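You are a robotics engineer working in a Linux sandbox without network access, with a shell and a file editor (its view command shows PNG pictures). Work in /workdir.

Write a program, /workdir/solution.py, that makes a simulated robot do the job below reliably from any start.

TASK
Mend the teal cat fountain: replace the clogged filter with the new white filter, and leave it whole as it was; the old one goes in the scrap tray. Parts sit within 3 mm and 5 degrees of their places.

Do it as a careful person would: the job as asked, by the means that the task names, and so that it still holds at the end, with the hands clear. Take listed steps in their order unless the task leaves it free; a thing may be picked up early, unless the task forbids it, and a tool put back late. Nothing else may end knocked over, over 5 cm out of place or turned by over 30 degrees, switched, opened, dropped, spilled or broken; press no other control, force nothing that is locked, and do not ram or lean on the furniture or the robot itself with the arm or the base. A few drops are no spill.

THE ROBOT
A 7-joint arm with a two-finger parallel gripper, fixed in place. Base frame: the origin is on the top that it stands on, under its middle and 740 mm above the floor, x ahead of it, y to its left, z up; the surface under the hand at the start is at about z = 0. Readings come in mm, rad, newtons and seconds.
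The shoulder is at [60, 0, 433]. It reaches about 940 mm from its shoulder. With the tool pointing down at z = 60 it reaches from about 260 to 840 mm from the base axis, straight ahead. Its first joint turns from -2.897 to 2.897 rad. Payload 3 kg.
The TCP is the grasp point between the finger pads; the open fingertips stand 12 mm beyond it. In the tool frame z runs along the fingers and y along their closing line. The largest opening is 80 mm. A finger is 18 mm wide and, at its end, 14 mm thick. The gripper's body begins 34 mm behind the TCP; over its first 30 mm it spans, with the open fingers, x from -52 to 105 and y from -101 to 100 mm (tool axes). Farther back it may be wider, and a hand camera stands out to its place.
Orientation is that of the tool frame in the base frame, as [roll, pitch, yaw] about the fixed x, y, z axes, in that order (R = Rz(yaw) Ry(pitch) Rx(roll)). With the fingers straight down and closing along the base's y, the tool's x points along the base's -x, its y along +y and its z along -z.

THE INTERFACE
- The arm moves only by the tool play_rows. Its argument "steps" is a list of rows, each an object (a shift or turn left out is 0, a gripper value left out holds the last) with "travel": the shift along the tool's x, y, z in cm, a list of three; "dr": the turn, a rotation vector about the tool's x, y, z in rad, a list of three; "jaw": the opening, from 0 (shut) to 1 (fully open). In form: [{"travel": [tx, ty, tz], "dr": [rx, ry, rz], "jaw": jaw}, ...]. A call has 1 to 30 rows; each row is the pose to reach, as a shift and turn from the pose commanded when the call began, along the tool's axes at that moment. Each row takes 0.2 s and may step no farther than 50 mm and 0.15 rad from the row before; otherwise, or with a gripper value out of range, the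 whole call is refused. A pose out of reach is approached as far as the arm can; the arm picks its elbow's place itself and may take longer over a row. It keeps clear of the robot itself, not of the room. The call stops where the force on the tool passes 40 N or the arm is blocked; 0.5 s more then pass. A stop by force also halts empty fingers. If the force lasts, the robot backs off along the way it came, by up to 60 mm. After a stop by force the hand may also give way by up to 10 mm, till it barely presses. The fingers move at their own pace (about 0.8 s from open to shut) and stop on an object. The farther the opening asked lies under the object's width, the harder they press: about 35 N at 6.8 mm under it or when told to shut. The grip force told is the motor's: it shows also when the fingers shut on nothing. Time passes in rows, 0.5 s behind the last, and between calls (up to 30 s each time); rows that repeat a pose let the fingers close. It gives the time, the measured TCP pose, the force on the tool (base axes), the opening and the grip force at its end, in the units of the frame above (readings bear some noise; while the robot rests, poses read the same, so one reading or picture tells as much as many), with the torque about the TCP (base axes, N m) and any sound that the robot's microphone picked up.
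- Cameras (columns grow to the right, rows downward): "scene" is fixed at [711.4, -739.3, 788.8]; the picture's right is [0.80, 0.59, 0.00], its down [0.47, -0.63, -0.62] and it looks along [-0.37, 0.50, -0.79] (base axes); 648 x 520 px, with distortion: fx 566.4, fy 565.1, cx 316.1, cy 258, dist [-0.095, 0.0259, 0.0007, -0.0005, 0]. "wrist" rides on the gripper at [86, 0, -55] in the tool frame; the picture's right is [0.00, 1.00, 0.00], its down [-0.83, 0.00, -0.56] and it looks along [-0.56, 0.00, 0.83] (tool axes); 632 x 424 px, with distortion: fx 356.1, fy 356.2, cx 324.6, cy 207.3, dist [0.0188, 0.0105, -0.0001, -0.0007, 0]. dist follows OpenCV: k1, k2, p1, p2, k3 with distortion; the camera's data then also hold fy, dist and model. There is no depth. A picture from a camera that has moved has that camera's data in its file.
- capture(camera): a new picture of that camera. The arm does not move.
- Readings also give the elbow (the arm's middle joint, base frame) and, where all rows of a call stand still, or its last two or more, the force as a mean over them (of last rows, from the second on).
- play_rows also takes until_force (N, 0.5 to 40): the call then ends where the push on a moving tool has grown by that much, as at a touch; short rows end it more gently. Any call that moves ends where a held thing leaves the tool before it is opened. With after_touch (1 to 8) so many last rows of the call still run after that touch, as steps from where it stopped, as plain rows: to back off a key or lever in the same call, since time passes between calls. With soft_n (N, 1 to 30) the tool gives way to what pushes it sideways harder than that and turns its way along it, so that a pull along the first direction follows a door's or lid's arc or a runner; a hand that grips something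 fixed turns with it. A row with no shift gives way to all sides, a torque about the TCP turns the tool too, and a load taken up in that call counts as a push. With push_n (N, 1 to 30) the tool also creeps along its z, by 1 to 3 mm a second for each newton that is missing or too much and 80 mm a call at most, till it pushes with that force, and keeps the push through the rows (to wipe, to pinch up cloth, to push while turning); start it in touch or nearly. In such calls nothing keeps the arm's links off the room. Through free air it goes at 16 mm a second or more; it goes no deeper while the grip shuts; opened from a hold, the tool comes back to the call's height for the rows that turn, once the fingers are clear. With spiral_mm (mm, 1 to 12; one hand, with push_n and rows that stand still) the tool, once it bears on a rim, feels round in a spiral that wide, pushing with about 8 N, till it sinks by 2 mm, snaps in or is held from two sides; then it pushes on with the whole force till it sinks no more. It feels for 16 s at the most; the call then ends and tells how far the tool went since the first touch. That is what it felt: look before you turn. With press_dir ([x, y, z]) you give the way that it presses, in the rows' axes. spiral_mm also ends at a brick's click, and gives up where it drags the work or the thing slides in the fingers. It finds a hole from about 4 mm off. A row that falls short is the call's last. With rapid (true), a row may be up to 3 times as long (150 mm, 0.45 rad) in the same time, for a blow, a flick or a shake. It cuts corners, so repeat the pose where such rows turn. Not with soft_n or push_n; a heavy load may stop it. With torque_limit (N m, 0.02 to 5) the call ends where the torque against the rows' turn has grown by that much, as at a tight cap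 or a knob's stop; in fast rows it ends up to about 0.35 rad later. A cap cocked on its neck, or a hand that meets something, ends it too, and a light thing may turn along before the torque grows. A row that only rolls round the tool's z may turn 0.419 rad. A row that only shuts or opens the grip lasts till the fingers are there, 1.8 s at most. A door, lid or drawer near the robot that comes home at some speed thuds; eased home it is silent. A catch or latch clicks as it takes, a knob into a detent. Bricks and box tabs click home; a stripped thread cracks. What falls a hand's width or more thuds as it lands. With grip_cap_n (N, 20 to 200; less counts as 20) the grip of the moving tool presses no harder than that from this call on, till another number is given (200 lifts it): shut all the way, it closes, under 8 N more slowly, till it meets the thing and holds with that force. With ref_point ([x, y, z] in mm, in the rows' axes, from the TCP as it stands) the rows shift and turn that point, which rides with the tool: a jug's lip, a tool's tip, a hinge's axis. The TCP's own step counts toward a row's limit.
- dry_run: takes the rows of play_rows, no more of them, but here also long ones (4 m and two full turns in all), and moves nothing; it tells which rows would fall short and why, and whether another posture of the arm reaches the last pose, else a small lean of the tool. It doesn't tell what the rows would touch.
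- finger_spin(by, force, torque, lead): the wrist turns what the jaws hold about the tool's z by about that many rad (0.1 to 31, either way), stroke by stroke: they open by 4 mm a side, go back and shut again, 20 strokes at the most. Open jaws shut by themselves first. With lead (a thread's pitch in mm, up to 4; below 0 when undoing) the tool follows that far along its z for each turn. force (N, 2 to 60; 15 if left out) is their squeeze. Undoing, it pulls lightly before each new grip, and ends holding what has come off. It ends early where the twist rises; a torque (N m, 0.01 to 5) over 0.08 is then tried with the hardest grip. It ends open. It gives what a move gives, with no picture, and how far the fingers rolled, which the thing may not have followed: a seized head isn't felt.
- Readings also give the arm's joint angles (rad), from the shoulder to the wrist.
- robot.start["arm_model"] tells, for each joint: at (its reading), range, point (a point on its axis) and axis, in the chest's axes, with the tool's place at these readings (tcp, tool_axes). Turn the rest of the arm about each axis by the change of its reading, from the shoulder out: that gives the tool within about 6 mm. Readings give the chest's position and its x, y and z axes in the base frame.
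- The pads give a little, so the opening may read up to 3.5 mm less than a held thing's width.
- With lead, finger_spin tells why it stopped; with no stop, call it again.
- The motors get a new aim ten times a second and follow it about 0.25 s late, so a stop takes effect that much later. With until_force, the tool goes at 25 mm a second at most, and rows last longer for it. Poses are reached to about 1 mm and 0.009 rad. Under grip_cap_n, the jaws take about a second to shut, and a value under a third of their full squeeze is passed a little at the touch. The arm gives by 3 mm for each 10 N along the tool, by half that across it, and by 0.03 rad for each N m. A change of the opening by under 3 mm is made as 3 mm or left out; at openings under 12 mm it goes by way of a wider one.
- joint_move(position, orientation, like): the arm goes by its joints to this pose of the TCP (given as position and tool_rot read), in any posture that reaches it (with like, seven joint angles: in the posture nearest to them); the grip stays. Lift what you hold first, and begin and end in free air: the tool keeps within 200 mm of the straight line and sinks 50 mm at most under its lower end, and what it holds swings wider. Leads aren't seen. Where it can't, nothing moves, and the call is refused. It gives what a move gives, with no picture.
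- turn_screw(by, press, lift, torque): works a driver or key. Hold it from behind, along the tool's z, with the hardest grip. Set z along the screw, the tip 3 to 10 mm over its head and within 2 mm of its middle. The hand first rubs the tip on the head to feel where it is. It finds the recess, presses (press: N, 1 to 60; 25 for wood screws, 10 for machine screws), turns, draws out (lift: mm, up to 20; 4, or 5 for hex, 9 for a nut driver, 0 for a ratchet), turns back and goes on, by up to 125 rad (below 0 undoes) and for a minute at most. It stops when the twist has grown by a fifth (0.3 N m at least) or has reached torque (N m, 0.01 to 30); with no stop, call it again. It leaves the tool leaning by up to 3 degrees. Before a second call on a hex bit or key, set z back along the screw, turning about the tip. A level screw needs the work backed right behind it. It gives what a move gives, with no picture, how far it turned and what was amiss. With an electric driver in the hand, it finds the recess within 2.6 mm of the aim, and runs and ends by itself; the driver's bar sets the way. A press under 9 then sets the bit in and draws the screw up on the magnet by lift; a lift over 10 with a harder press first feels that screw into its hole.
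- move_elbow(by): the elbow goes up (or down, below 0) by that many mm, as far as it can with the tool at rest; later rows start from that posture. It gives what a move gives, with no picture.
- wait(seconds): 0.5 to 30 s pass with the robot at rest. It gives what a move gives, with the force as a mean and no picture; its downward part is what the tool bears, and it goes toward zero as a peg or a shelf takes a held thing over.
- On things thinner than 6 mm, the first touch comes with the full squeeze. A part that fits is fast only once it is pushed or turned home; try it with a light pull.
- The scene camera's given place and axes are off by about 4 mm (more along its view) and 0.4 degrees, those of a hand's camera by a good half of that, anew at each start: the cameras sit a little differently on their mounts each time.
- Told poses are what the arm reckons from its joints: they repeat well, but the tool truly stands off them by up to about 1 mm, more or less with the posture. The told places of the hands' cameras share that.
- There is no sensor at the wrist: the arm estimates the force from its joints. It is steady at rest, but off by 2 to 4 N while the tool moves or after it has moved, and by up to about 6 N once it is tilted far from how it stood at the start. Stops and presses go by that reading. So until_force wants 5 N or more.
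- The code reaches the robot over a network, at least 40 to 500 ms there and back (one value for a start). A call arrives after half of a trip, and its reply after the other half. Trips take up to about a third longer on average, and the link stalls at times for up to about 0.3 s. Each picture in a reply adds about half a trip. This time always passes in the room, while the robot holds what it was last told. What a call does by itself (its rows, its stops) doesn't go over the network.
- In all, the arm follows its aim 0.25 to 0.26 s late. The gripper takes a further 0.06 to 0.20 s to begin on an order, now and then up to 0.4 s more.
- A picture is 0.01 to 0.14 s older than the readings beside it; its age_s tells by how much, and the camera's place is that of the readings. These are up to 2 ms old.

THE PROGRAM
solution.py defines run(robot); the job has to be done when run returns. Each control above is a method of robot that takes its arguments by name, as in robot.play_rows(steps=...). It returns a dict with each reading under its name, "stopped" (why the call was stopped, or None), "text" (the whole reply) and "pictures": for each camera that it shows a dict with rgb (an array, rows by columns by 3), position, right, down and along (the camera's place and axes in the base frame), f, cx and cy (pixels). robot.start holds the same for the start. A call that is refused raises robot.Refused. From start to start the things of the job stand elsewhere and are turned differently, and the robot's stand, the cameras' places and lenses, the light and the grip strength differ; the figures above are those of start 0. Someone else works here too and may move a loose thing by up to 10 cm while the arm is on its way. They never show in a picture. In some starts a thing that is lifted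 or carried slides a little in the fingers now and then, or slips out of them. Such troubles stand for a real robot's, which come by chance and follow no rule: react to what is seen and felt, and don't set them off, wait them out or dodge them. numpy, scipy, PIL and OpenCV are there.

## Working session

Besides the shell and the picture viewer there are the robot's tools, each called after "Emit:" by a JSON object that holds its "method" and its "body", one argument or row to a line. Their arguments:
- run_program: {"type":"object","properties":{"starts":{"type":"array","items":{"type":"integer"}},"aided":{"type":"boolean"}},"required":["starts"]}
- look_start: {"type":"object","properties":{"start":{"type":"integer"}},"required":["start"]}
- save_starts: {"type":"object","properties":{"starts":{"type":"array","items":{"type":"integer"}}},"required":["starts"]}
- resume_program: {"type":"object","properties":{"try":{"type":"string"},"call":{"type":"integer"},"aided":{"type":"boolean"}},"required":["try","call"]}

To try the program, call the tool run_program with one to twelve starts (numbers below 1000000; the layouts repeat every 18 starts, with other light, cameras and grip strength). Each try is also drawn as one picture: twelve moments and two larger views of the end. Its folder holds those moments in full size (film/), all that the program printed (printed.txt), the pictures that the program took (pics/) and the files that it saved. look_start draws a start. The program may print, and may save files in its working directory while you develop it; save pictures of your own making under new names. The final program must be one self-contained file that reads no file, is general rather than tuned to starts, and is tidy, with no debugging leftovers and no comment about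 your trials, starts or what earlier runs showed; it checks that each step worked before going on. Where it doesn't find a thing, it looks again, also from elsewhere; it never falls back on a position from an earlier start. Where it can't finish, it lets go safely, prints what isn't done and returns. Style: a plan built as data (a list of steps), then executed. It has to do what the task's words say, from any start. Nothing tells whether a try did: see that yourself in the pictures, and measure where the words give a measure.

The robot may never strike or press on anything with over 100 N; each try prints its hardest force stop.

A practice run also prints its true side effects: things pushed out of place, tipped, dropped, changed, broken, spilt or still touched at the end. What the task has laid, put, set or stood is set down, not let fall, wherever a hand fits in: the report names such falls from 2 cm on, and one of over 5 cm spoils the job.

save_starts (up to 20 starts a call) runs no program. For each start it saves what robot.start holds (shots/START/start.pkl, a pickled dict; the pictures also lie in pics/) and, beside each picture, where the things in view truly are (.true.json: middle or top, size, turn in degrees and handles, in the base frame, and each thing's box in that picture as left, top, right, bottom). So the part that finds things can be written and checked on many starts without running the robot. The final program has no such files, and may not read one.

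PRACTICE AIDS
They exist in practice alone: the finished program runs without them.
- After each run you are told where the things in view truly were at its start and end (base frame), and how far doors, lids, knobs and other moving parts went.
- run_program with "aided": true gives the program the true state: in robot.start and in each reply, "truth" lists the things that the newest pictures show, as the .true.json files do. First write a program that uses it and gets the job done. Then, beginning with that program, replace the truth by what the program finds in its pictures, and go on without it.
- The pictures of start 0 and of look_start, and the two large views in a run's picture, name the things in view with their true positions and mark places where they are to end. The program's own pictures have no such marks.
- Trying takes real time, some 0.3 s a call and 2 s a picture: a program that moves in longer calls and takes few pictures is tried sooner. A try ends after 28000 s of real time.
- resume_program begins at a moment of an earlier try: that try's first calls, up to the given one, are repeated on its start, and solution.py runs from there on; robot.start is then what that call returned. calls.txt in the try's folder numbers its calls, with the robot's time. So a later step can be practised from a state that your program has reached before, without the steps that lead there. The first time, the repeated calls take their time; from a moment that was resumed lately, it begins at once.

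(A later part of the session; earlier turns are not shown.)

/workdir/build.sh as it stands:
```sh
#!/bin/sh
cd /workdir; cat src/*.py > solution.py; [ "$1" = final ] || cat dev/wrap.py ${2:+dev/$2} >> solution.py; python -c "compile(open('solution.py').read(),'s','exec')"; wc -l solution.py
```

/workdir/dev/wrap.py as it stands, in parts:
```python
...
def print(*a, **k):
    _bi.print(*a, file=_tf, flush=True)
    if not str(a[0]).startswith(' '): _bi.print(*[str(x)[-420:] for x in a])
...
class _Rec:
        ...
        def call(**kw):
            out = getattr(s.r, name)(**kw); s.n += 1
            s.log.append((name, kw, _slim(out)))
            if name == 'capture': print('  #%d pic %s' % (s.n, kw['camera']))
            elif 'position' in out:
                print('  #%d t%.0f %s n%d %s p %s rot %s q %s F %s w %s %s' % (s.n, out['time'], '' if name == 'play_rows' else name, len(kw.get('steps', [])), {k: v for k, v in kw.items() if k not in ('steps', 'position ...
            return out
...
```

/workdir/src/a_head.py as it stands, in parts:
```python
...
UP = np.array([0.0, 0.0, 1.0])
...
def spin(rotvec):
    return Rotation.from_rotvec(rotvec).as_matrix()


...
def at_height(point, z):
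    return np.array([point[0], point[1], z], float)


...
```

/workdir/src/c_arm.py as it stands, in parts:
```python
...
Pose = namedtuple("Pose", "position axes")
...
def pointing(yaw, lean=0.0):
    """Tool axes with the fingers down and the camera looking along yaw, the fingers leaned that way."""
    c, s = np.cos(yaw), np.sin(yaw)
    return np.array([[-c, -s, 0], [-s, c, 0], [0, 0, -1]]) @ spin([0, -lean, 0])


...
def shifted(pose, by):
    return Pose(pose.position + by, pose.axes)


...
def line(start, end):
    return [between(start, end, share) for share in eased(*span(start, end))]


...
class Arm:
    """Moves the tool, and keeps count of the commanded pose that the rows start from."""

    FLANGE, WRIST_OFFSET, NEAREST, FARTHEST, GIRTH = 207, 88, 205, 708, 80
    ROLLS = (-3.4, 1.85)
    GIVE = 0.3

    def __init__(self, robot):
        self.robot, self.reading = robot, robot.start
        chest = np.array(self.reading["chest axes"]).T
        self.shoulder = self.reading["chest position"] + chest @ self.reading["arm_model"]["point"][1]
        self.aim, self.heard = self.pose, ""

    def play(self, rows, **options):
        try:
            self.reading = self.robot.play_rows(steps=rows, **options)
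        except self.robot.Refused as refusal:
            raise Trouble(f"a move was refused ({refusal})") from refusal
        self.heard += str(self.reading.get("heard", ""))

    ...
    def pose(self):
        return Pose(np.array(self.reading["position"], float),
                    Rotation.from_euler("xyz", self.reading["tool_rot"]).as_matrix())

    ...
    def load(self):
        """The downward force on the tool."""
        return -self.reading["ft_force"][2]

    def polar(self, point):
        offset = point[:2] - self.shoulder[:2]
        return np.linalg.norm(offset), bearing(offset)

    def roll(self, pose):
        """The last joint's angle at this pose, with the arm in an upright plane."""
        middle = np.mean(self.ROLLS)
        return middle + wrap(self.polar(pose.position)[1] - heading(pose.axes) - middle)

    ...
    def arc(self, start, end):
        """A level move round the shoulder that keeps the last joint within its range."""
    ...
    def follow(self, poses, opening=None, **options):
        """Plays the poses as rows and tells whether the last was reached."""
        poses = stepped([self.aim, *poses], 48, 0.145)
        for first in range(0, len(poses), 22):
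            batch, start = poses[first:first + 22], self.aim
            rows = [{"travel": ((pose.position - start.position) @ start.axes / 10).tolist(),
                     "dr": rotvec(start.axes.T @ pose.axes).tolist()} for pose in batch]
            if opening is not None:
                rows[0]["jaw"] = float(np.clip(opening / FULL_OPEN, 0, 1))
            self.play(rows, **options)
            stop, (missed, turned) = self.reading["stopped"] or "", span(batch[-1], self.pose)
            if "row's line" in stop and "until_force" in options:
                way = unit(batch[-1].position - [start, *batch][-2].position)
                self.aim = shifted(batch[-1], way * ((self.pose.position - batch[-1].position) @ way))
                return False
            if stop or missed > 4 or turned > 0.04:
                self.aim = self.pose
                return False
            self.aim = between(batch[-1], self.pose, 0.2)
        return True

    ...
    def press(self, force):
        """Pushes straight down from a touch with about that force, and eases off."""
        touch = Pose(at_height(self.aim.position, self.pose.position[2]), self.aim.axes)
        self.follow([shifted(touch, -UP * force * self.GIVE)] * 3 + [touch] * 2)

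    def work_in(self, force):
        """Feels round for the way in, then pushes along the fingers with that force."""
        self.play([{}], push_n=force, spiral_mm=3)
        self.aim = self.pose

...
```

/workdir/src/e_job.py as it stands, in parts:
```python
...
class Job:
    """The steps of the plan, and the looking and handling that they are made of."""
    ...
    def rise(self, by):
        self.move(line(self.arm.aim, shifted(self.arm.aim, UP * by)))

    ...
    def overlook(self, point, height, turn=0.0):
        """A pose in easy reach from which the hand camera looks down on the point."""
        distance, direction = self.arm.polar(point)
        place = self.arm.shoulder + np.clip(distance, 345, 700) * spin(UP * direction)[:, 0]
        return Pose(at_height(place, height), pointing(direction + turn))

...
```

View /workdir/pics/a.png

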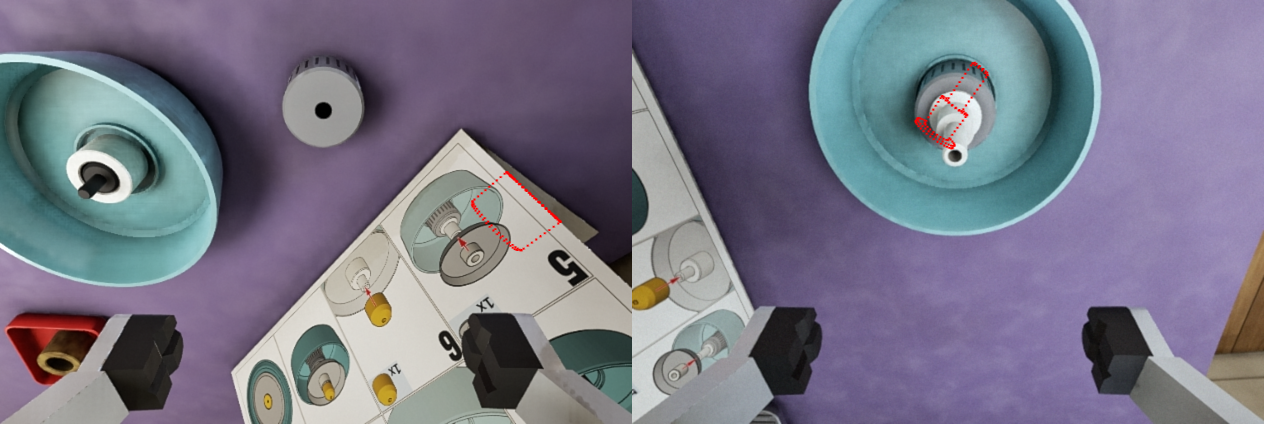

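```bash
cd /workdir && for s in 20 26; do echo "== $s"; grep -A75 "^DROP" runs/023_start$s/trace.txt | sed 's/ q \[[^]]*\]//' | cut -c1-190 | grep -v "r90 [a-z ]*\[\]" | head -75; done | grep -v " n[23]  p" | head -90
```

```text
== 20
DROP spout [267.6 332.2 134.4] fountain [274.7 327.8   0. ]
While trying to take off the spout: the spout slipped out of the fingers.
  #20 t47  n6  p [267.3, 332.6, 230.3] rot [-3.14, -0.0, -2.13] F [ 0.9 -1.1 -1. ] w 79.5  
  #21 pic wrist
    search n40 r276 spout [191.5 348.3  23. ] tilt 162.7 head 121 col 0.00 [0.23, 0.16, 0.0] 1.2s
    search n10 r6 spout [271.6 323.3  88.5] tilt 5.8 head 40 col 0.00 [0.45, 0.26, 0.25] 0.1s
    search n40 r90 spout [221.2 355.1  21.7] tilt 86.5 head 155 col 0.00 [0.36, 0.23, 0.0] 0.7s
    search n40 r90 spout [246.2 385.3  42. ] tilt 88.4 head 121 col 0.02 [0.08, 0.0, 0.0] 0.8s
    search n40 r90 spout [234.7 359.8  62.4] tilt 94.0 head 132 col 0.18 [0.42, 0.37, 0.0] 1.1s
    search n40 r90 spout [272.8 324.9  85.5] tilt 163.9 head 72 col 0.00 [0.81, 0.8, 0.75] 1.8s
    plan_grip spout [242.1 338.3  97.2] tilt 179.1 head 52 {'height': 14.0, 'rise': 4.0, 'slant': 0.4, 'yaw': -0.33, 'lean': -0.3} 1.6s
  #22 t60  n22  p [238.3, 340.4, 136.9] rot [3.14, 0.1, 2.81] F [-0.4 -0.8  1.2] w 42.6  
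  #23 t60  n1  p [237.4, 340.6, 137.2] rot [-3.14, 0.1, 2.81] F [ 0.1 -1.   0.9] w 42.6  
  #24 pic wrist
    search n2 r20 spout [243.1 336.8  99.6] tilt 179.4 head -12 col 0.61 [0.73, 0.73, 0.73] 0.2s
  #25 t64  n11 {'until_force': 6} p [243.7, 336.6, 89.3] rot [-3.14, 0.1, 2.81] F [1.5 0.4 1.1] w 42.6  
  #29 t70  n6  p [243.6, 337.0, 97.3] rot [-3.14, 0.1, 2.81] F [ 0.9 -1.2 -1. ] w 31.4  
While trying to take off the spout: there is no room for the spout.
While trying to take off the spout: there is no room for the spout.
While trying to take off the spout: there is no room for the spout.
While trying to take off the spout: there is no room for the spout.
  #30 t82  n22 {'until_force': 6} p [243.8, 337.3, 88.9] rot [-3.14, 0.1, 2.81] F [ 0.9 -0.9  1.1] w 31.4 stopped in row 6: touch 
  #31 t83  n22 {'until_force': 9} p [243.9, 337.3, 88.7] rot [-3.14, 0.1, 2.81] F [ 1.1 -0.9  1.2] w 31.4 stopped in row 4: touch 
    lower short 74.8 0.0s
  #34 t87  n5  p [238.7, 338.5, 229.3] rot [-3.14, 0.1, 2.81] F [-0.2 -0.1 -0.3] w 45.4  
Not done: take off the spout; take off the dish; take off the riser pipe; take off the pump cover; put the clogged filter in the scrap tray; fit the white filter; fit the pump cover; fit the
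== 26
DROP spout [436.3  38.7 133.7] fountain [435.2  38.8   0. ]
While trying to take off the spout: the spout slipped out of the fingers.
  #21 t52  n6  p [436.1, 38.9, 230.1] rot [3.14, 0.0, -3.04] F [-1.1 -0.4 -0.1] w 79.9  
  #22 pic wrist
    search n40 r276 spout [496.1 117.9  16.1] tilt 90.0 head 12 col 0.03 [0.0, 0.0, 0.0] 1.5s
    search n10 r6 spout[] 0.0s
    search n40 r90 spout [391.6  89.5  22.6] tilt 91.0 head 151 col 0.00 [0.33, 0.14, 0.0] 0.5s
    search n40 r90 spout [458.   97.7  42.1] tilt 90.0 head 96 col 0.98 [0.0, 0.0, 0.0] 0.7s
    search n40 r90 spout [446.4  95.4  69.6] tilt 163.0 head 40 col 0.97 [0.0, 0.0, 0.0] 1.1s
    search n40 r90 spout [439.5  36.9  83.5] tilt 163.3 head 40 col 0.00 [0.8, 0.71, 0.69] 2.0s
    plan_grip spout [434.   83.6  97.8] tilt 177.9 head 64 {'height': 7.0, 'rise': 8.0, 'slant': 0.4, 'yaw': 2.19, 'lean': 0.0} 4.8s
  #23 t68  n22  p [445.0, 64.6, 230.0] rot [3.05, 0.34, -1.21] F [-1.3 -0.5  0. ] w 55.1  
  #24 t71  n12  p [445.5, 68.0, 145.0] rot [3.14, 0.4, -0.96] F [-0.2 -0.5 -0.1] w 55.1  
  #25 pic wrist
    search n2 r20 spout [433.4  83.1 100.9] tilt 177.9 head 125 col 1.00 [0.6, 0.59, 0.51] 0.2s
  #26 t74  n11 {'until_force': 6} p [433.1, 83.2, 102.2] rot [3.14, 0.4, -0.96] F [-0.2 -0.8  1.2] w 55.1  
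  #30 t80  n6  p [433.3, 83.1, 109.9] rot [3.14, 0.4, -0.96] F [-0.1 -0.9  0. ] w 31.0  
    free_spot (array([ 599.9, -108.1,    0. ]), np.float64(1.9000000000000001)) 2.2s
  #31 t88  n22  p [550.3, -22.6, 160.3] rot [2.72, -0.3, -1.98] F [0.8 1.4 1.6] w 31.0  
  #32 t92  n20  p [601.1, -106.0, 45.0] rot [3.14, -0.87, -2.52] F [ 1.3 -0.4 -0.4] w 31.0  
  #33 pic wrist
    measure_held HELD spout [ 2.1 -0.1  1.5] lean -156.8 agree 0.65 0.4s
  #34 t97  n14 {'until_force': 6} p [602.0, -106.0, 21.0] rot [3.14, -0.84, -2.53] F [ 0.4 -0.5  1.9] w 31.0 stopped in row 14: touch 
    lower short 1.2 0.0s
  #37 t104  n22  p [598.3, -109.6, 229.7] rot [-3.05, -0.15, 3.03] F [0.4 0.7 1.1] w 79.9  
  #38 t106  n6  p [591.1, -114.3, 230.2] rot [3.14, 0.0, 2.93] F [0.  0.8 0.5] w 79.9  
  #39 pic wrist
    search n40 r276 spout [ 575.8 -124.3   22.1] tilt 165.0 head -3 col 1.00 [0.73, 0.73, 0.73] 2.0s
    search n10 r6 spout[] 0.0s
    plan_grip spout [ 575.8 -124.3   22.1] tilt 165.0 head -3 {'height': 14.0, 'rise': 4.0, 'slant': 0.4, 'yaw': 3.09, 'lean': -0.3} 0.0s
  #40 t114  n22  p [587.0, -120.4, 230.3] rot [3.09, 0.02, -1.31] F [0.  0.5 0.5] w 54.7  
  #41 t119  n22  p [584.3, -124.9, 74.4] rot [3.14, 0.1, -0.05] F [ 2.  -0.8  1.5] w 54.7  
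  #43 pic wrist
    search n2 r20 spout [ 574.  -124.3   22.2] tilt 170.7 head 2 col 1.00 [0.42, 0.39, 0.37] 0.2s
    search n40 r130 spout [ 577.1 -124.5   24.6] tilt 179.0 head 77 col 1.00 [0.7, 0.57, 0.52] 4.7s
    search n10 r6 spout[] 0.0s
    plan_grip spout [ 577.1 -124.5   24.6] tilt 179.0 head 77 {'height': 14.0, 'rise': 4.0, 'slant': 0.4, 'yaw': -3.31, 'lean': 0.0} 0.1s
  #44 t128  n8  p [596.3, -127.5, 60.9] rot [-3.14, 0.4, -0.17] F [ 0.3 -0.5  2.7] w 54.7  
  #45 pic wrist
    search n2 r20 spout [ 577.3 -124.5   24.5] tilt 180.0 head -99 col 1.00 [0.68, 0.64, 0.63] 0.2s
  #46 t131  n11 {'until_force': 6} p [577.8, -125.1, 15.1] rot [3.14, 0.4, -0.17] F [ 1.7 -1.7  2.1] w 54.7  
  #50 t138  n6  p [577.0, -125.1, 22.1] rot [3.14, 0.4, -0.17] F [-1.  -1.1 -0.8] w 31.3  
    free_spot (array([ 431.9, -156.1,    0. ]), np.float64(2.0)) 2.1s
  #51 t145  n22  p [542.3, -133.6, 42.2] rot [-3.06, 0.67, -1.18] F [-0.3 -0.3 -0.7] w 31.3  
  #52 t150  n22  p [469.1, -145.5, 42.5] rot [2.39, -0.01, 2.67] F [-0.4  0.   1.9] w 31.3  
  #53 t155  n22  p [431.2, -147.9, 42.0] rot [3.14, -0.75, 1.67] F [-2.3 -3.8  0.8] w 31.3  
  #54 pic wrist
    measure_held HELD spout [-3.4  0.1 -8. ] lean -157.0 agree 0.66 0.3s
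  #55 t159  n12 {'until_force': 6} p [431.0, -148.2, 18.4] rot [3.14, -0.75, 1.66] F [-0.6 -3.6  2.7] w 31.3 stopped in row 12: touch 
    lower short 0.8 0.0s
  #58 t166  n22  p [432.7, -153.8, 230.5] rot [2.99, -0.2, 2.55] F [-0.6 -0.4  1.7] w 79.9  
  #59 t169  n8  p [430.5, -145.0, 230.1] rot [3.14, 0.0, 2.77] F [ 1.  -0.2  2.3] w 79.9  
  #60 pic wrist
    search n40 r276 spout [ 428.5 -130.3   21.7] tilt 163.6 head -30 col 1.00 [0.7, 0.7, 0.7] 2.3s
    search n10 r6 spout[] 0.0s
    plan_grip spout [ 428.5 -130.3   21.7] tilt 163.6 head -30 {'height': 14.0, 'rise': 8.0, 'slant': -0.4, 'yaw': 5.77, 'lean': -0.4} 0.2s
  #61 t176  n20  p [462.9, -150.4, 50.9] rot [-3.14, -0.8, 2.63] F [ 0.9 -2.1  0. ] w 55.1  
  #62 pic wrist
    search n2 r20 spout [ 428.1 -130.2   25.1] tilt 176.8 head -29 col 0.96 [0.67, 0.6, 0.4] 0.2s
    plan_grip spout [ 428.1 -130.2   25.1] tilt 176.8 head -29 {'height': 14.0, 'rise': 4.0, 'slant': 0.4, 'yaw': -5.14, 'lean': 0.0} 0.1s
  #63 t182  n22  p [433.8, -149.1, 60.7] rot [2.76, -0.05, -2.36] F [ 1.3 -0.4  1.6] w 55.1  
```

```bash
cd /workdir && grep -A62 "^DROP pump" runs/023_start19/trace.txt | sed 's/rot \[[^]]*\] q \[[^]]*\]//' | cut -c1-190; grep -B3 -A3 "out of reach" runs/023_start19/trace.txt | cut -c1-330
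```

```text
DROP pump cover [192.8 477.6  87. ] fountain [317.9 564.5   0. ]
  #125 t270  n2  p [192.4, 476.5, 117.0]  F [ 1.5 -1.7 -1. ] w 68.2  {'heard': 'thud'}
  #126 t271  n3  p [192.4, 476.5, 117.0]  F [ 1.6 -1.8 -1. ] w 68.2  
  #127 t273  n2  p [192.4, 476.5, 116.9]  F [ 1.4 -1.7 -1.1] w 0.0  
While trying to fit the pump cover: the pump cover slipped out of the fingers.
  #128 t275  n9  p [193.4, 476.8, 230.3]  F [-0.2  0.3  0. ] w 80.0  
  #129 pic wrist
    search n32 r276 pump cover [192.7 477.4  -0.9] tilt 0.5 head -72 col 1.00 [0.67, 0.41, 0.36] 15.7s
    search n10 r6 pump cover [314.2 560.1  18.6] tilt 3.4 head -160 col 0.82 [0.34, 0.31, 0.29] 0.2s
    plan_grip pump cover [192.8 477.2   0. ] tilt 0.0 head 0 {'height': 29.0, 'rise': 0.0, 'slant': 0.0, 'yaw': 0.63, 'lean': 0.0} 0.0s
  #130 t296  n16  p [193.0, 476.9, 79.5]  F [ 1.  -1.2  0.4] w 80.0  
  #131 pic wrist
    search n2 r20 pump cover [192.6 477.2   0. ] tilt 0.0 head -150 col 1.00 [0.71, 0.71, 0.71] 0.2s
  #132 t299  n11 {'until_force': 6} p [192.3, 477.5, 29.0]  F [ 0.3 -1.1  2.4] w 80.0  
  #133 t301  n2  p [192.4, 477.4, 29.1]  F [ 0.5 -1.1  2.2] w 59.0  
  #134 t302  n2  p [192.3, 477.4, 29.0]  F [ 0.4 -1.   2. ] w 56.3  
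  #135 t304  n2  p [192.3, 477.4, 29.0]  F [ 0.2 -1.   2.3] w 56.1  
  #136 t306  n6  p [192.9, 476.8, 36.7]  F [ 1.2  0.  -2.2] w 56.1  
  #137 t309  n11  p [318.2, 564.1, 116.5]  F [-0.1 -0.6 -1.5] w 56.1  
  #138 pic wrist
    measure_held HELD pump cover [-0.3 -0.2 28.9] lean -0.2 agree 0.74 0.5s
    search n1 r20 basin [317.9 564.3   0.2] tilt 0.0 head 69 col 0.57 [0.55, 0.55, 0.53] 0.2s
  #139 t315  n22 {'until_force': 6} p [317.7, 564.0, 64.9]  F [ 0.   0.  -0.2] w 56.1  
  #140 t318  n13 {'until_force': 6} p [318.4, 564.9, 37.6]  F [0.3 2.5 1.4] w 56.1 stopped in row 13: touch 
    lower short 1.7 0.0s
  #141 t320  n5  p [318.0, 564.4, 37.6]  F [-0.9  1.7  0.5] w 56.1  
  #142 t322  n5  p [317.9, 564.0, 37.6]  F [0.  2.5 0.5] w 56.1  
  #143 t323  n5  p [318.2, 564.4, 36.3]  F [-1.3  1.5 -1.7] w 56.1  {'heard': 'snap'}
  #144 t325  n2  p [318.3, 564.6, 37.4]  F [-0.9 -0.5  0.6] w 69.9  
  #145 t326  n3  p [317.8, 564.4, 87.2]  F [-1.1 -0.4 -2.9] w 69.9  
  #146 pic wrist
    search n1 r20 basin [318.  564.5   0.1] tilt 0.0 head -121 col 0.71 [0.59, 0.59, 0.58] 0.3s
    search n1 r6 pump cover [318.2 564.5   7.2] tilt 0.2 head -38 col 0.84 [0.71, 0.58, 0.56] 0.1s
 STEP fit the riser pipe
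    plan_grip riser pipe [576.1 420.6   0. ] tilt 0.0 head 0 {'height': 42.0, 'rise': 0.0, 'slant': 0.0, 'yaw': 1.15, 'lean': 0.0} 0.0s
  #147 t331  n15  p [575.7, 420.4, 92.7]  F [-1.3  1.5  0.3] w 37.0  
  #148 pic wrist
    search n2 r20 riser pipe [576.1 420.7   0. ] tilt 0.0 head 29 col 1.00 [0.73, 0.73, 0.73] 0.2s
  #149 t334  n11 {'until_force': 6} p [576.3, 420.3, 42.9]  F [0.1 1.1 1.2] w 37.0  
  #150 t336  n2  p [576.1, 420.3, 42.9]  F [0.1 1.1 0.9] w 16.0  
  #151 t337  n2  p [576.2, 420.3, 43.0]  F [-0.5  0.9  1.4] w 13.4  
  #152 t338  n2  p [576.2, 420.3, 43.0]  F [-0.4  0.8  1.4] w 13.0  
  #153 t340  n6  p [576.1, 420.3, 50.3]  F [-0.3  0.7 -2.9] w 13.0  
  #154 t344  n17  p [318.0, 564.8, 131.1]  F [-0.5  0.4 -0.6] w 13.0  
  #155 pic wrist
    measure_held HELD riser pipe [-0.2 -0.1 42.3] lean -0.0 agree 0.56 0.5s
    search n1 r20 basin [318.2 564.7   0.2] tilt 0.0 head -168 col 0.65 [0.62, 0.62, 0.34] 0.2s
  #156 t350  n19 {'until_force': 6} p [318.0, 565.0, 90.6]  F [-0.1 -1.5  1.7] w 13.0 stopped in row 19: touch 
    lower short 1.4 0.0s
  #157 t352  n5  p [317.6, 564.7, 90.7]  F [ 1.2 -0.3  1.7] w 13.0  
  #158 t354  n5  p [317.8, 564.7, 90.6]  F [-0.1 -0.6  1.4] w 13.0  
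  #159 t355  n5  p [317.8, 564.7, 90.6]  F [ 0.2 -0.6  1.7] w 13.0  
  #160 t357  n6  p [317.7, 564.6, 98.7]  F [ 2.3 -1.  -2.5] w 13.0  
  #161 t359  n3  p [317.0, 565.0, 129.8]  F [-0.8  0.2 -2.9] w 13.0  
While trying to fit the riser pipe: the riser pipe did not go home.
  #162 t360  n2  p [318.3, 564.2, 129.4]  F [ 0.6  0.3 -1.3] w 13.0  
  #163 pic wrist
    measure_held HELD riser pipe [ 0.3 -0.1 42. ] lean 0.1 agree 0.57 0.4s
    search n1 r20 basin [318.1 564.6  -0.1] tilt 0.0 head 175 col 0.65 [0.62, 0.62, 0.32] 0.2s
  #164 t366  n19 {'until_force': 6} p [318.0, 564.7, 90.6]  F [-0.2 -0.4  2. ] w 13.0 stopped in row 19: touch 
    lower short 1.6 0.0s
  #165 t367  n5  p [318.2, 564.8, 90.6]  F [-0.1  0.1  1.6] w 13.0  
  #166 t369  n5  p [318.4, 564.9, 90.6]  F [-0.3 -0.7  2. ] w 13.0  
  #29 t71  n15  p [336.5, 371.8, 43.1] rot [3.14, 0.4, -1.99] q [ 0.9  0.8 -0.1  2.5 -0.4 -0.6  0.1] F [ 0.5 -1.  -1.6] w 30.7  
  #30 pic wrist
    measure_held HELD spout [ 6.5  0.1 15.9] lean 23.1 agree 0.66 0.3s
  #31 t75  n12 {'until_force': 6} p [336.2, 372.1, 19.0] rot [3.14, 0.4, -1.99] q [ 0.7  0.9  0.1  2.5 -0.1 -0.6 -0.3] F [ 1.3 -0.6 -1. ] w 30.7  {'out of reach, approached as far as the arm can': 'row 12 (row 12: joint 6 at its end (1 is at the shoulder); short by 4.0 mm and 0.0 rad)'}
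    lower short 1.8 0.0s
  #32 t77  n2  p [336.2, 372.2, 19.0] rot [-3.14, 0.4, -1.99] q [ 0.8  0.9  0.1  2.5 -0.1 -0.6 -0.3] F [-0.7  0.3 -0.6] w 44.5  
  #33 t78  n3  p [327.9, 354.1, 64.9] rot [3.14, 0.39, -1.99] q [ 0.7  0.7  0.1  2.6 -0.1 -0.6 -0.3] F [ 0.9  0.4 -1.2] w 44.5  
```

```bash
cd /workdir && for r in runs/023_*; do echo -n "$r: "; python - $r <<'E'
import sys,re
L=open(sys.argv[1]+'/trace.txt').read().split('\n'); o=[]
for i,l in enumerate(L):
    if 'lower short' in l:
        k=0
        while i+1+k<len(L) and ' n5  p' in L[i+1+k]: k+=1
        if k: o.append('%d%s'%(k,'' if 'snap' in L[i+k] else 'X'))
        elif 'snap' in L[i-1]: o.append('0')
print(o)
E
done; grep -h "def press" -A8 /tmp/src_v1/*.py; grep -h "press(" /tmp/src_v1/*.py; grep -h " n5  p" runs/019_start*/trace.txt | head -3
```

```text
runs/023_start19: ['3', '3X', '3X', '3X', '3X', '3X']
runs/023_start20: []
runs/023_start21: []
runs/023_start22: ['1', '2']
runs/023_start23: ['2', '2', '1']
runs/023_start24: ['1', '2', '1']
runs/023_start25: []
runs/023_start26: []
runs/023_start27: ['1', '1', '0']
runs/023_start28: []
runs/023_start29: ['3', '3', '1']
runs/023_start32: []
    def press(self, depth):
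        """Pushes down by aiming that much deeper for a moment."""
        here = Pose(at_height(self.aim.position, self.pose.position[2]), self.aim.axes)
        self.follow([shifted(here, -UP * depth)] * 3 + [here] * 2)

    def grip(self, opening):
        self.follow([self.aim] * 2, opening)

    def look(self, camera, mount=np.zeros(6)):
    def press(self, depth):
                self.arm.press(depth)
  #12 t26  n5  p [299.8, -179.9, 109.9] rot [3.14, -0.0, 2.5] q [-0.6  0.3  0.   2.9  0.  -0.1 -0. ] F [-1.7  1.1  1.5] w 31.1  
  #13 t28  n5  p [299.8, -179.9, 109.9] rot [3.14, -0.0, 2.49] q [-0.6  0.3  0.   2.9  0.  -0.1 -0. ] F [-1.5  1.   1. ] w 31.1  
  #14 t30  n5  p [299.7, -180.5, 110.0] rot [3.14, -0.0, 2.49] q [-0.7  0.3  0.   2.9  0.  -0.1 -0. ] F [-0.1  2.1  1. ] w 31.1  
```

```bash
cd /workdir && cat > solution.py <<'E'
import numpy as np
def run(robot):
    def show(tag, o): print(tag, o['position'], o['ft_force'], o.get('heard'), o['stopped'], {k: v for k, v in o.items() if 'mean' in k})
    show('start', robot.start)
    for k in range(13):
        o = robot.play_rows(steps=[{'travel': [0, 0, 0.1]}] * 3); show(k + 1, o)
        if o.get('heard') or o['stopped']: break
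E
```

```text
(no output)
```

Emit:
{"method": "resume_program", "body": {
  "try": "023_start19",
  "call": 156,
  "aided": true
}}

```text
start 19: the program ran to its end; ended at 363 s after 9 calls; force stops 0; side effects: cf riser is still touched; picture: runs/024_start19/film.png
truly, at the start (base frame, mm): cat fountain basin middle [319.0, 564.0, 32.0], turned 38.0 degrees; white filter middle [563.0, 569.0, 16.0], turned 119.0 degrees; drinking dish middle [319.0, 564.0, 85.0], turned 38.0 degrees; pump cover middle [319.0, 564.0, 27.0], turned 38.0 degrees; fountain spout middle [319.0, 564.0, 109.0], turned 38.0 degrees; scrap top [434.0, 712.0, 4.0], turned 40.0 degrees; leaflet middle [76.0, 626.0, 133.0], turned 45.0 degrees
truly, at the end (base frame, mm): cat fountain basin middle [319.0, 564.0, 32.0], turned 38.0 degrees; drinking dish middle [384.0, 348.0, 10.0], turned 38.0 degrees; pump cover middle [319.0, 564.0, 27.0], turned 38.0 degrees; riser pipe middle [319.0, 564.0, 78.0], turned 39.0 degrees; fountain spout middle [240.0, 396.0, 12.0], turned 33.0 degrees; clogged filter middle [424.0, 698.0, 20.0], turned -157.0 degrees; scrap top [434.0, 712.0, 4.0], turned 40.0 degrees; scrap tray middle [434.0, 712.0, 11.0], turned 40.0 degrees; leaflet middle [76.0, 626.0, 133.0], turned 45.0 degrees
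start [318.2, 565.1, 90.4] [-0.1, -1.5, 1.7] None stopped in row 19: the force on the tool changed by as much as was asked; the commanded pose now lies on the row's line, as far along as the tool got {}
1 [318.2, 565.1, 90.4] [-0.2, -2.0, 3.4] None None {'mean force': [-0.08, -2.03, 3.34]}
2 [318.3, 565.2, 90.3] [-0.6, -3.0, 5.7] None None {'mean force': [-0.55, -3.12, 5.73]}
3 [318.2, 565.1, 90.3] [0.6, -3.2, 7.5] None None {'mean force': [0.64, -3.12, 7.43]}
4 [318.3, 565.2, 90.2] [-2.2, -4.7, 10.4] None None {'mean force': [-2.3, -4.74, 10.59]}
5 [318.3, 565.2, 90.2] [-1.2, -4.7, 12.3] None None {'mean force': [-1.18, -4.72, 12.31]}
6 [318.3, 565.3, 90.2] [-1.5, -5.7, 14.2] None None {'mean force': [-1.59, -5.71, 14.52]}
7 [318.3, 565.3, 90.1] [-2.0, -6.3, 16.5] None None {'mean force': [-2.05, -6.61, 16.64]}
8 [318.4, 565.5, 90.0] [-2.4, -7.4, 18.6] None None {'mean force': [-2.51, -7.44, 18.77]}
9 [318.3, 565.0, 89.4] [-1.6, -10.0, 20.7] snap None {'mean force': [-1.97, -9.47, 20.81]}
```

```bash
cd /workdir && python - <<'E'
import pickle,glob,numpy as np
np.set_printoptions(precision=1,suppress=True,linewidth=200)
for r in sorted(glob.glob('runs/02[23]_*')):
    log=pickle.load(open(r+'/log.pkl','rb')); rows=[]
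    for i,(n,kw,o) in enumerate(log):
        if 'elbow' in o:
            p=np.array(o['position'][:2])-[60,0]; e=np.array(o['elbow'][:2])-[60,0]
            rows.append((abs(p[0]*e[1]-p[1]*e[0])/np.linalg.norm(p),abs(o['joint angles'][2]),i,np.array(o['joint angles']),np.array(o['position'])))
    a=max(rows,key=lambda x:x[0]); b=max(rows,key=lambda x:x[1])
    print(r[5:],'side %.0f #%d'%(a[0],a[2]),a[3],'| q3 #%d'%b[2],b[3],b[4].round())
E
```

```text
022_start0 side 78 #78 [-1.   0.6  0.3  2.3 -0.7  0.3 -2.3] | q3 #151 [-0.  -0.2 -0.7  2.9 -0.3  0.4  0.2] [ 337. -207.  230.]
022_start1 side 85 #68 [ 0.7  1.   0.5  1.5 -0.6  0.7 -1.3] | q3 #69 [ 0.7  1.4  0.7  1.  -0.8  0.9 -2.9] [435. 690.  91.]
022_start10 side 92 #28 [ 1.1  0.9 -0.4  1.9  0.7  0.5 -0.3] | q3 #2 [ 1.8  0.2 -0.7  2.7  0.4  0.3  0.9] [256. 348. 185.]
022_start15 side 89 #6 [ 0.7  0.6  0.6  2.1 -0.5  0.6 -0.9] | q3 #6 [ 0.7  0.6  0.6  2.1 -0.5  0.6 -0.9] [218. 565. 185.]
022_start16 side 98 #84 [ 0.4  0.9  0.5  1.7 -0.7  0.6 -1.7] | q3 #84 [ 0.4  0.9  0.5  1.7 -0.7  0.6 -1.7] [458. 505.  82.]
022_start17 side 103 #54 [ 0.5  0.9  0.5  1.7 -0.7  0.7 -1.4] | q3 #59 [ 0.5  1.1  0.6  1.4 -0.8  0.8 -2.1] [481. 564.  79.]
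022_start2 side 115 #55 [ 0.   0.7  0.4  2.2 -0.9  0.4 -1.1] | q3 #6 [ 0.2  0.2  0.7  2.7 -0.3  0.3 -1. ] [281. 326. 185.]
022_start3 side 133 #84 [ 0.6  0.7  0.3  2.5 -1.9  0.2 -1.8] | q3 #63 [ 0.8  0.2  0.6  2.3 -0.2  0.7  0.1] [144. 520. 292.]
022_start5 side 86 #84 [-0.3  0.8  0.4  2.1 -0.6  0.4 -1.9] | q3 #8 [-0.2 -0.1  0.6  2.8  0.2  0.4 -0.1] [402. 132. 230.]
022_start6 side 96 #87 [ 0.6  0.9  0.4  1.8 -0.3  0.5 -1.2] | q3 #87 [ 0.6  0.9  0.4  1.8 -0.3  0.5 -1.2] [391. 557.  76.]
022_start7 side 146 #85 [-0.2 -0.6  1.1  3.   0.9  0.6 -1.6] | q3 #85 [-0.2 -0.6  1.1  3.   0.9  0.6 -1.6] [288. 162. 230.]
022_start8 side 24 #28 [-0.3  0.9  0.1  1.9 -0.2  0.4 -0.2] | q3 #6 [-0.2  0.1  0.3  2.8 -0.1  0.2 -1.1] [419.  48. 185.]
023_start19 side 76 #6 [ 0.7  0.6  0.5  1.9 -0.5  0.7 -0.9] | q3 #95 [ 0.8  1.3  0.5  1.1 -0.7  0.8 -2.6] [417. 702.  93.]
023_start20 side 33 #31 [ 1.3  0.5 -0.2  2.7 -0.3 -0.   1.7] | q3 #6 [ 0.7  0.1  0.3  2.7 -0.1  0.3 -1.1] [279. 325. 185.]
023_start21 side 82 #6 [ 0.8  0.5  0.6  2.3 -0.5  0.5 -0.8] | q3 #6 [ 0.8  0.5  0.6  2.3 -0.5  0.5 -0.8] [141. 516. 185.]
023_start22 side 131 #112 [ 0.4  0.8  0.6  2.  -0.9  0.5 -2.4] | q3 #112 [ 0.4  0.8  0.6  2.  -0.9  0.5 -2.4] [352. 477.  78.]
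023_start23 side 39 #102 [ 0.3  0.8 -0.2  2.   0.3  0.4  0.1] | q3 #6 [ 0.1  0.1  0.2  2.7 -0.1  0.3 -1.1] [431. 128. 185.]
023_start24 side 126 #134 [-0.1  0.7  0.5  2.3 -1.   0.4 -2.1] | q3 #207 [ 0.4 -0.   0.6  2.7  0.1  0.4 -0. ] [285. 326. 230.]
023_start25 side 247 #3 [-0.1 -1.4  1.4  1.8  1.4  1.7  1.1] | q3 #0 [ 0.2 -0.9  1.6  1.9  1.   1.3  1.5] [-252.  500.  350.]
023_start26 side 164 #66 [-1.1  0.9  0.5  2.5  0.3 -0.  -2.1] | q3 #37 [ 0.7  0.6 -0.9  2.1  0.4  0.9 -0.4] [ 598. -110.  230.]
023_start27 side 263 #64 [ 1.3  0.9 -0.8  2.6  2.   0.6 -1.3] | q3 #176 [ 2.   0.5 -1.8  2.8  0.9  0.6 -0.6] [405.  -0. 231.]
023_start28 side 81 #33 [ 0.4  0.8  0.3  2.  -0.6  0.4 -0.7] | q3 #6 [ 0.3  0.2  0.7  2.7 -0.4  0.3 -0.9] [263. 359. 185.]
023_start29 side 88 #94 [ 0.8  0.8  0.4  1.9 -0.7  0.5 -0.9] | q3 #95 [ 1.   1.3  0.7  1.  -0.9  0.9 -2.5] [257. 777. 110.]
023_start32 side 42 #6 [ 0.7  0.3  0.4  2.5 -0.3  0.4 -1. ] | q3 #6 [ 0.7  0.3  0.4  2.5 -0.3  0.4 -1. ] [269. 431. 185.]
```

Emit:
{"method": "save_starts", "body": {
  "starts": [37,38,39,40,41,42,43,44,45,46,47,49,50,51,52,53,55,57,61,79]
}}

```text
shots/37: start.pkl, pics/000_scene.true.json, pics/000_wrist.true.json
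shots/38: start.pkl, pics/000_scene.true.json, pics/000_wrist.true.json
shots/39: start.pkl, pics/000_scene.true.json, pics/000_wrist.true.json
shots/40: start.pkl, pics/000_scene.true.json, pics/000_wrist.true.json
shots/41: start.pkl, pics/000_scene.true.json, pics/000_wrist.true.json
shots/42: start.pkl, pics/000_scene.true.json, pics/000_wrist.true.json
shots/43: start.pkl, pics/000_scene.true.json, pics/000_wrist.true.json
shots/44: start.pkl, pics/000_scene.true.json, pics/000_wrist.true.json
shots/45: start.pkl, pics/000_scene.true.json, pics/000_wrist.true.json
shots/46: start.pkl, pics/000_scene.true.json, pics/000_wrist.true.json
shots/47: start.pkl, pics/000_scene.true.json, pics/000_wrist.true.json
shots/49: start.pkl, pics/000_scene.true.json, pics/000_wrist.true.json
shots/50: start.pkl, pics/000_scene.true.json, pics/000_wrist.true.json
shots/51: start.pkl, pics/000_scene.true.json, pics/000_wrist.true.json
shots/52: start.pkl, pics/000_scene.true.json, pics/000_wrist.true.json
shots/53: start.pkl, pics/000_scene.true.json, pics/000_wrist.true.json
shots/55: start.pkl, pics/000_scene.true.json, pics/000_wrist.true.json
shots/57: start.pkl, pics/000_scene.true.json, pics/000_wrist.true.json
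shots/61: start.pkl, pics/000_scene.true.json, pics/000_wrist.true.json
shots/79: start.pkl, pics/000_scene.true.json, pics/000_wrist.true.json
```

```bash
cd /workdir && python - <<'E'
import pickle,numpy as np,os
np.set_printoptions(precision=2,suppress=True,linewidth=200)
P=[]
for s in sorted(int(x) for x in os.listdir('shots')):
    d=pickle.load(open(f'/workdir/shots/{s}/start.pkl','rb')); P.append(d['position'])
    if abs(d['joint angles'][2])>.3: print(s,np.round(d['position']),np.round(d['joint angles'],1),np.round(d['elbow']))
P=np.array(P); print(P[:,2].min(),P[:,2].max(),np.hypot(P[:,0]-60,P[:,1]).min(),np.hypot(P[:,0]-60,P[:,1]).max())
m=d['arm_model']; print({k:np.array(v) for k,v in m.items()})
E
```

```text
10 [  4. 558. 257.] [ 2.1  0.3 -0.5  2.2  0.2  0.7  1.5] [  0. 164. 709.]
25 [-252.  500.  350.] [ 0.2 -0.9  1.6  1.9  1.   1.3  1.5] [-208.   27.  618.]
27 [ 485. -128.  353.] [ 0.4 -0.3 -0.7  2.5 -0.2  0.8 -0.1] [ 63. -53. 755.]
31 [-55. 407. 320.] [ 1.1 -0.3  0.8  2.6  0.3  0.8  1.6] [ -8.  -0. 752.]
46 [-45. 457. 338.] [ 1.1 -0.1  0.7  2.4  0.1  0.8  1.7] [ 21.  42. 754.]
49 [ -4. 459. 340.] [ 0.9 -0.2  0.8  2.5  0.2  0.8  1.6] [ 16.  38. 754.]
50 [ 46. 374. 290.] [ 1.1 -0.3  0.6  2.8  0.3  0.6  1.4] [  5.  -9. 755.]
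257.4 357.5 370.7406236171051 588.9666968513585
{'at': array([ 1.16, -0.04,  0.02,  2.34,  0.  ,  0.85,  1.19]), 'range': array([[-2.86,  2.86],
       [-1.73,  1.73],
       [-2.86,  2.86],
       [ 0.1 ,  3.04],
       [-2.86,  2.86],
       [-0.58,  3.12],
       [-3.65,  2.08]]), 'point': array([[ 60. ,   0. ,   0. ],
       [ 60. ,   0. ,   0. ],
       [ 55. , -11.7, 315.8],
       [ 85.7,  64.8, 319.1],
       [213.6, 382.2, 126.2],
       [213.6, 382.2, 126.2],
       [246.5, 463.8,  19.2]]), 'axis': array([[ 0.  ,  0.  ,  1.  ],
       [-0.92,  0.4 ,  0.  ],
       [-0.02, -0.04,  1.  ],
       [-0.93,  0.37, -0.  ],
       [ 0.28,  0.69, -0.66],
       [-0.93,  0.37,  0.  ],
       [-0.  ,  0.  , -1.  ]]), 'slides': array([False, False, False, False, False, False, False]), 'tcp': array([246.4, 463.8, -80.8]), 'tool_axes': array([[-1., -0.,  0.],
       [-0.,  1.,  0.],
       [-0.,  0., -1.]])}
```

```bash
cd /workdir && python - <<'E'
def sub(f,a,b):
    s=open(f).read(); assert s.count(a)==1,(f,a,s.count(a)); open(f,'w').write(s.replace(a,b))
C,J='src/c_arm.py','src/e_job.py'
sub(C,'''        touch = Pose(at_height(self.aim.position, self.pose.position[2]), self.aim.axes)
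        self.follow([shifted(touch, -UP * force * self.GIVE)] * 3 + [touch] * 2)
''','''        self.follow([shifted(self.aim, -UP * depth) for depth in (*np.arange(1.5, 22, 1.5), 0)], until_force=force)
''')
sub(C,'''    GIVE = 0.3
''','')
sub(C,'''    def play(self, rows, **options):
        try:
            self.reading = self.robot.play_rows(steps=rows, **options)
''','''    def call(self, control, **arguments):
        try:
            self.reading = control(**arguments)
''')
sub(C,"self.play(rows, **options)","self.call(self.robot.play_rows, steps=rows, **options)")
sub(C,"self.play([{}], push_n=force, spiral_mm=3)","self.call(self.robot.play_rows, steps=[{}], push_n=force, spiral_mm=3)")
sub(C,'''    def grip(self, opening):''','''    def untwist(self):
        """Brings the arm's links into an upright plane; the tool ends where it is."""
        like = [self.polar(self.aim.position)[1], 0.2, 0, 2.3, 0, 0.8, self.roll(self.aim)]
        self.call(self.robot.joint_move, position=self.reading["position"], orientation=self.reading["tool_rot"],
                  like=[float(angle) for angle in like])
        self.aim = self.pose

    def grip(self, opening):''')
E
cat > dev/x6.py <<'E'

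def run(robot):
    rec=_Rec(robot); job=Job(rec); arm=job.arm
    job.rise(max(340-arm.aim.position[2],0))
    try: arm.untwist()
    except Trouble as t: print(t)
    print(arm.reading['text'][:700])
    arm.follow([arm.aim]*2); print(arm.reading['position'],arm.reading['joint angles'],arm.reading['elbow'])
E
./build.sh dev x6.py
```

```text
1422 solution.py
```

Emit:
{"method": "run_program", "body": {
  "starts": [25,27,31],
  "aided": true
}}

```text
start 25: the program ran to its end; ended at 2 s after 3 calls; force stops 0; side effects: none; picture: runs/026_start25/film.png
truly, at the start (base frame, mm): cat fountain basin middle [204.0, 650.0, 32.0], turned -132.0 degrees; white filter middle [258.0, 168.0, 16.0], turned -96.0 degrees; drinking dish middle [204.0, 650.0, 85.0], turned -132.0 degrees; pump cover middle [204.0, 650.0, 27.0], turned -132.0 degrees; fountain spout middle [204.0, 650.0, 109.0], turned -132.0 degrees; scrap top [234.0, 422.0, 4.0], turned -162.0 degrees
truly, at the end (base frame, mm): cat fountain basin middle [204.0, 650.0, 32.0], turned -132.0 degrees; white filter middle [258.0, 168.0, 16.0], turned -96.0 degrees; drinking dish middle [204.0, 650.0, 85.0], turned -132.0 degrees; pump cover middle [204.0, 650.0, 27.0], turned -132.0 degrees; fountain spout middle [204.0, 650.0, 109.0], turned -132.0 degrees; scrap top [234.0, 422.0, 4.0], turned -162.0 degrees
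a move was refused (it found no way there; nothing moved)
.8, 499.6, 350.5]
tool_rot: [-3.141, 0.0, -3.141]
ft_force: [-0.1, -0.1, 0.1]
mean force: [-0.05, -0.1, 0.05]
ft_torque: [-0.02, 0.02, 0.01]
width: 80.1
grip_force: 0.1
joint angles: [0.211, -0.929, 1.644, 1.943, 0.977, 1.297, 1.518]
elbow: [-208.0, 27.0, 618.0]
joints allow a turn about the tool's z of: [0.524, -0.524]
chest position: [0.1, -0.1, 432.9]
chest axes: [[1.0, 0.0, 0.0], [0.0, 1.0, 0.0], [0.0, 0.0, 1.0]]
[-251.8, 499.6, 350.5] [0.211, -0.929, 1.644, 1.943, 0.977, 1.297, 1.518] [-208.0, 27.0, 618.0]

start 27: the program ran to its end; ended at 4 s after 3 calls; force stops 0; side effects: none; picture: runs/026_start27/film.png
truly, at the start (base frame, mm): cat fountain basin middle [352.0, -1.0, 32.0], turned 31.0 degrees; white filter middle [558.0, 173.0, 16.0], turned 23.0 degrees; drinking dish middle [352.0, -1.0, 85.0], turned 31.0 degrees; pump cover middle [352.0, -1.0, 27.0], turned 31.0 degrees; fountain spout middle [352.0, -1.0, 109.0], turned 31.0 degrees; scrap top [575.0, 24.0, 4.0], turned 120.0 degrees; scrap tray middle [575.0, 24.0, 11.0], turned 120.0 degrees
truly, at the end (base frame, mm): cat fountain basin middle [352.0, -1.0, 32.0], turned 31.0 degrees; white filter middle [558.0, 173.0, 16.0], turned 23.0 degrees; drinking dish middle [352.0, -1.0, 85.0], turned 31.0 degrees; pump cover middle [352.0, -1.0, 27.0], turned 31.0 degrees; fountain spout middle [352.0, -1.0, 109.0], turned 31.0 degrees; scrap top [575.0, 24.0, 4.0], turned 120.0 degrees; scrap tray middle [575.0, 24.0, 11.0], turned 120.0 degrees
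time: 3.0
position: [484.8, -127.8, 353.1]
tool_rot: [3.14, 0.002, -3.141]
ft_force: [1.3, -1.0, -2.6]
ft_torque: [0.13, -0.09, 0.07]
width: 80.1
grip_force: 0.1
joint angles: [-0.286, -0.204, -0.007, 2.517, 0.0, 0.827, -0.293]
elbow: [76.0, -5.1, 759.0]
chest position: [0.0, -0.1, 432.9]
chest axes: [[1.0, 0.0, 0.0], [0.0, 1.0, 0.0], [0.0, 0.0, 1.0]]
[484.8, -127.8, 353.1] [-0.284, -0.204, -0.007, 2.519, 0.0, 0.827, -0.293] [76.0, -5.1, 759.0]

start 31: the program ran to its end; ended at 4 s after 3 calls; force stops 0; side effects: none; picture: runs/026_start31/film.png
truly, at the start (base frame, mm): cat fountain basin middle [293.0, 363.0, 32.0], turned 18.0 degrees; white filter middle [487.0, 453.0, 16.0], turned -154.0 degrees; drinking dish middle [293.0, 363.0, 85.0], turned 18.0 degrees; pump cover middle [293.0, 363.0, 27.0], turned 18.0 degrees; fountain spout middle [293.0, 363.0, 109.0], turned 18.0 degrees; scrap top [393.0, 659.0, 4.0], turned 69.0 degrees; leaflet middle [49.0, 531.0, 133.0], turned 31.0 degrees; soap dish middle [-283.0, 255.0, 12.0], turned 33.0 degrees
truly, at the end (base frame, mm): cat fountain basin middle [293.0, 363.0, 32.0], turned 18.0 degrees; white filter middle [487.0, 453.0, 16.0], turned -154.0 degrees; drinking dish middle [293.0, 363.0, 85.0], turned 18.0 degrees; pump cover middle [293.0, 363.0, 27.0], turned 18.0 degrees; fountain spout middle [293.0, 363.0, 109.0], turned 18.0 degrees; scrap top [393.0, 659.0, 4.0], turned 69.0 degrees; leaflet middle [49.0, 531.0, 133.0], turned 31.0 degrees; soap dish middle [-283.0, 255.0, 12.0], turned 33.0 degrees
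time: 2.7
position: [-54.4, 406.6, 339.6]
tool_rot: [3.141, 0.0, -3.141]
ft_force: [1.7, 2.5, 0.1]
ft_torque: [-0.23, 0.16, 0.03]
width: 80.1
grip_force: 0.1
joint angles: [1.4, -0.267, 0.452, 2.595, 0.162, 0.796, 1.724]
elbow: [21.8, -6.1, 757.0]
chest position: [-0.1, -0.1, 433.2]
chest axes: [[1.0, 0.0, 0.0], [0.0, 1.0, 0.0], [0.0, 0.0, 1.0]]
[-54.5, 406.7, 339.8] [1.4, -0.267, 0.454, 2.594, 0.162, 0.796, 1.724] [21.8, -6.1, 757.0]
```

```bash
cd /workdir && cat > dev/x6.py <<'E'

def run(robot):
    rec=_Rec(robot); job=Job(rec); arm=job.arm
    def show(t): print(t,arm.reading['position'],arm.reading['joint angles'],arm.reading['elbow'])
    job.rise(max(340-arm.aim.position[2],0))
    b=arm.polar(arm.aim.position)[1]
    arm.follow(arm.arc(arm.aim,Pose(arm.aim.position,pointing(b)))) if 0 else arm.follow(line(arm.aim,Pose(arm.aim.position,pointing(b)))); show('turned')
    try: arm.untwist()
    except Trouble as t: print(t)
    show('untwisted')
    arm.follow(line(arm.aim,job.overlook(arm.shoulder+spin(UP*b)[:,0]*345,340))); show('near')
    arm.call(rec.move_elbow,by=300); show('elbow')
    arm.aim=arm.pose
    try: arm.untwist()
    except Trouble as t: print(t)
    show('untwisted')
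E
./build.sh dev x6.py
```

```text
1430 solution.py
```

Emit:
{"method": "run_program", "body": {
  "starts": [25],
  "aided": true
}}

```text
start 25: the program ran to its end; ended at 11 s after 7 calls; force stops 0; side effects: none; picture: runs/027_start25/film.png
truly, at the start (base frame, mm): cat fountain basin middle [204.0, 650.0, 32.0], turned -132.0 degrees; white filter middle [258.0, 168.0, 16.0], turned -96.0 degrees; drinking dish middle [204.0, 650.0, 85.0], turned -132.0 degrees; pump cover middle [204.0, 650.0, 27.0], turned -132.0 degrees; fountain spout middle [204.0, 650.0, 109.0], turned -132.0 degrees; scrap top [234.0, 422.0, 4.0], turned -162.0 degrees
truly, at the end (base frame, mm): cat fountain basin middle [204.0, 650.0, 32.0], turned -132.0 degrees; white filter middle [258.0, 168.0, 16.0], turned -96.0 degrees; drinking dish middle [204.0, 650.0, 85.0], turned -132.0 degrees; pump cover middle [204.0, 650.0, 27.0], turned -132.0 degrees; fountain spout middle [204.0, 650.0, 109.0], turned -132.0 degrees; scrap top [234.0, 422.0, 4.0], turned -162.0 degrees
turned [-252.0, 499.7, 350.3] [0.204, -0.855, 1.684, 1.95, 0.911, 1.243, -0.574] [-196.1, 31.0, 632.9]
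a move was refused (it found no way there; nothing moved)
untwisted [-252.0, 499.7, 350.3] [0.204, -0.855, 1.684, 1.95, 0.911, 1.243, -0.574] [-196.1, 31.0, 632.9]
near [-149.4, 336.0, 342.0] [0.864, -0.958, 1.223, 2.597, 0.963, 1.213, -0.717] [-156.0, -134.1, 638.0]
elbow [-149.5, 336.4, 342.2] [1.042, -0.675, 1.093, 2.627, 0.719, 1.002, -0.541] [-88.0, -107.9, 703.0]
a move was refused (it found no way there; nothing moved)
untwisted [-149.5, 336.4, 342.2] [1.042, -0.675, 1.093, 2.627, 0.719, 1.002, -0.541] [-88.0, -107.9, 703.0]
```

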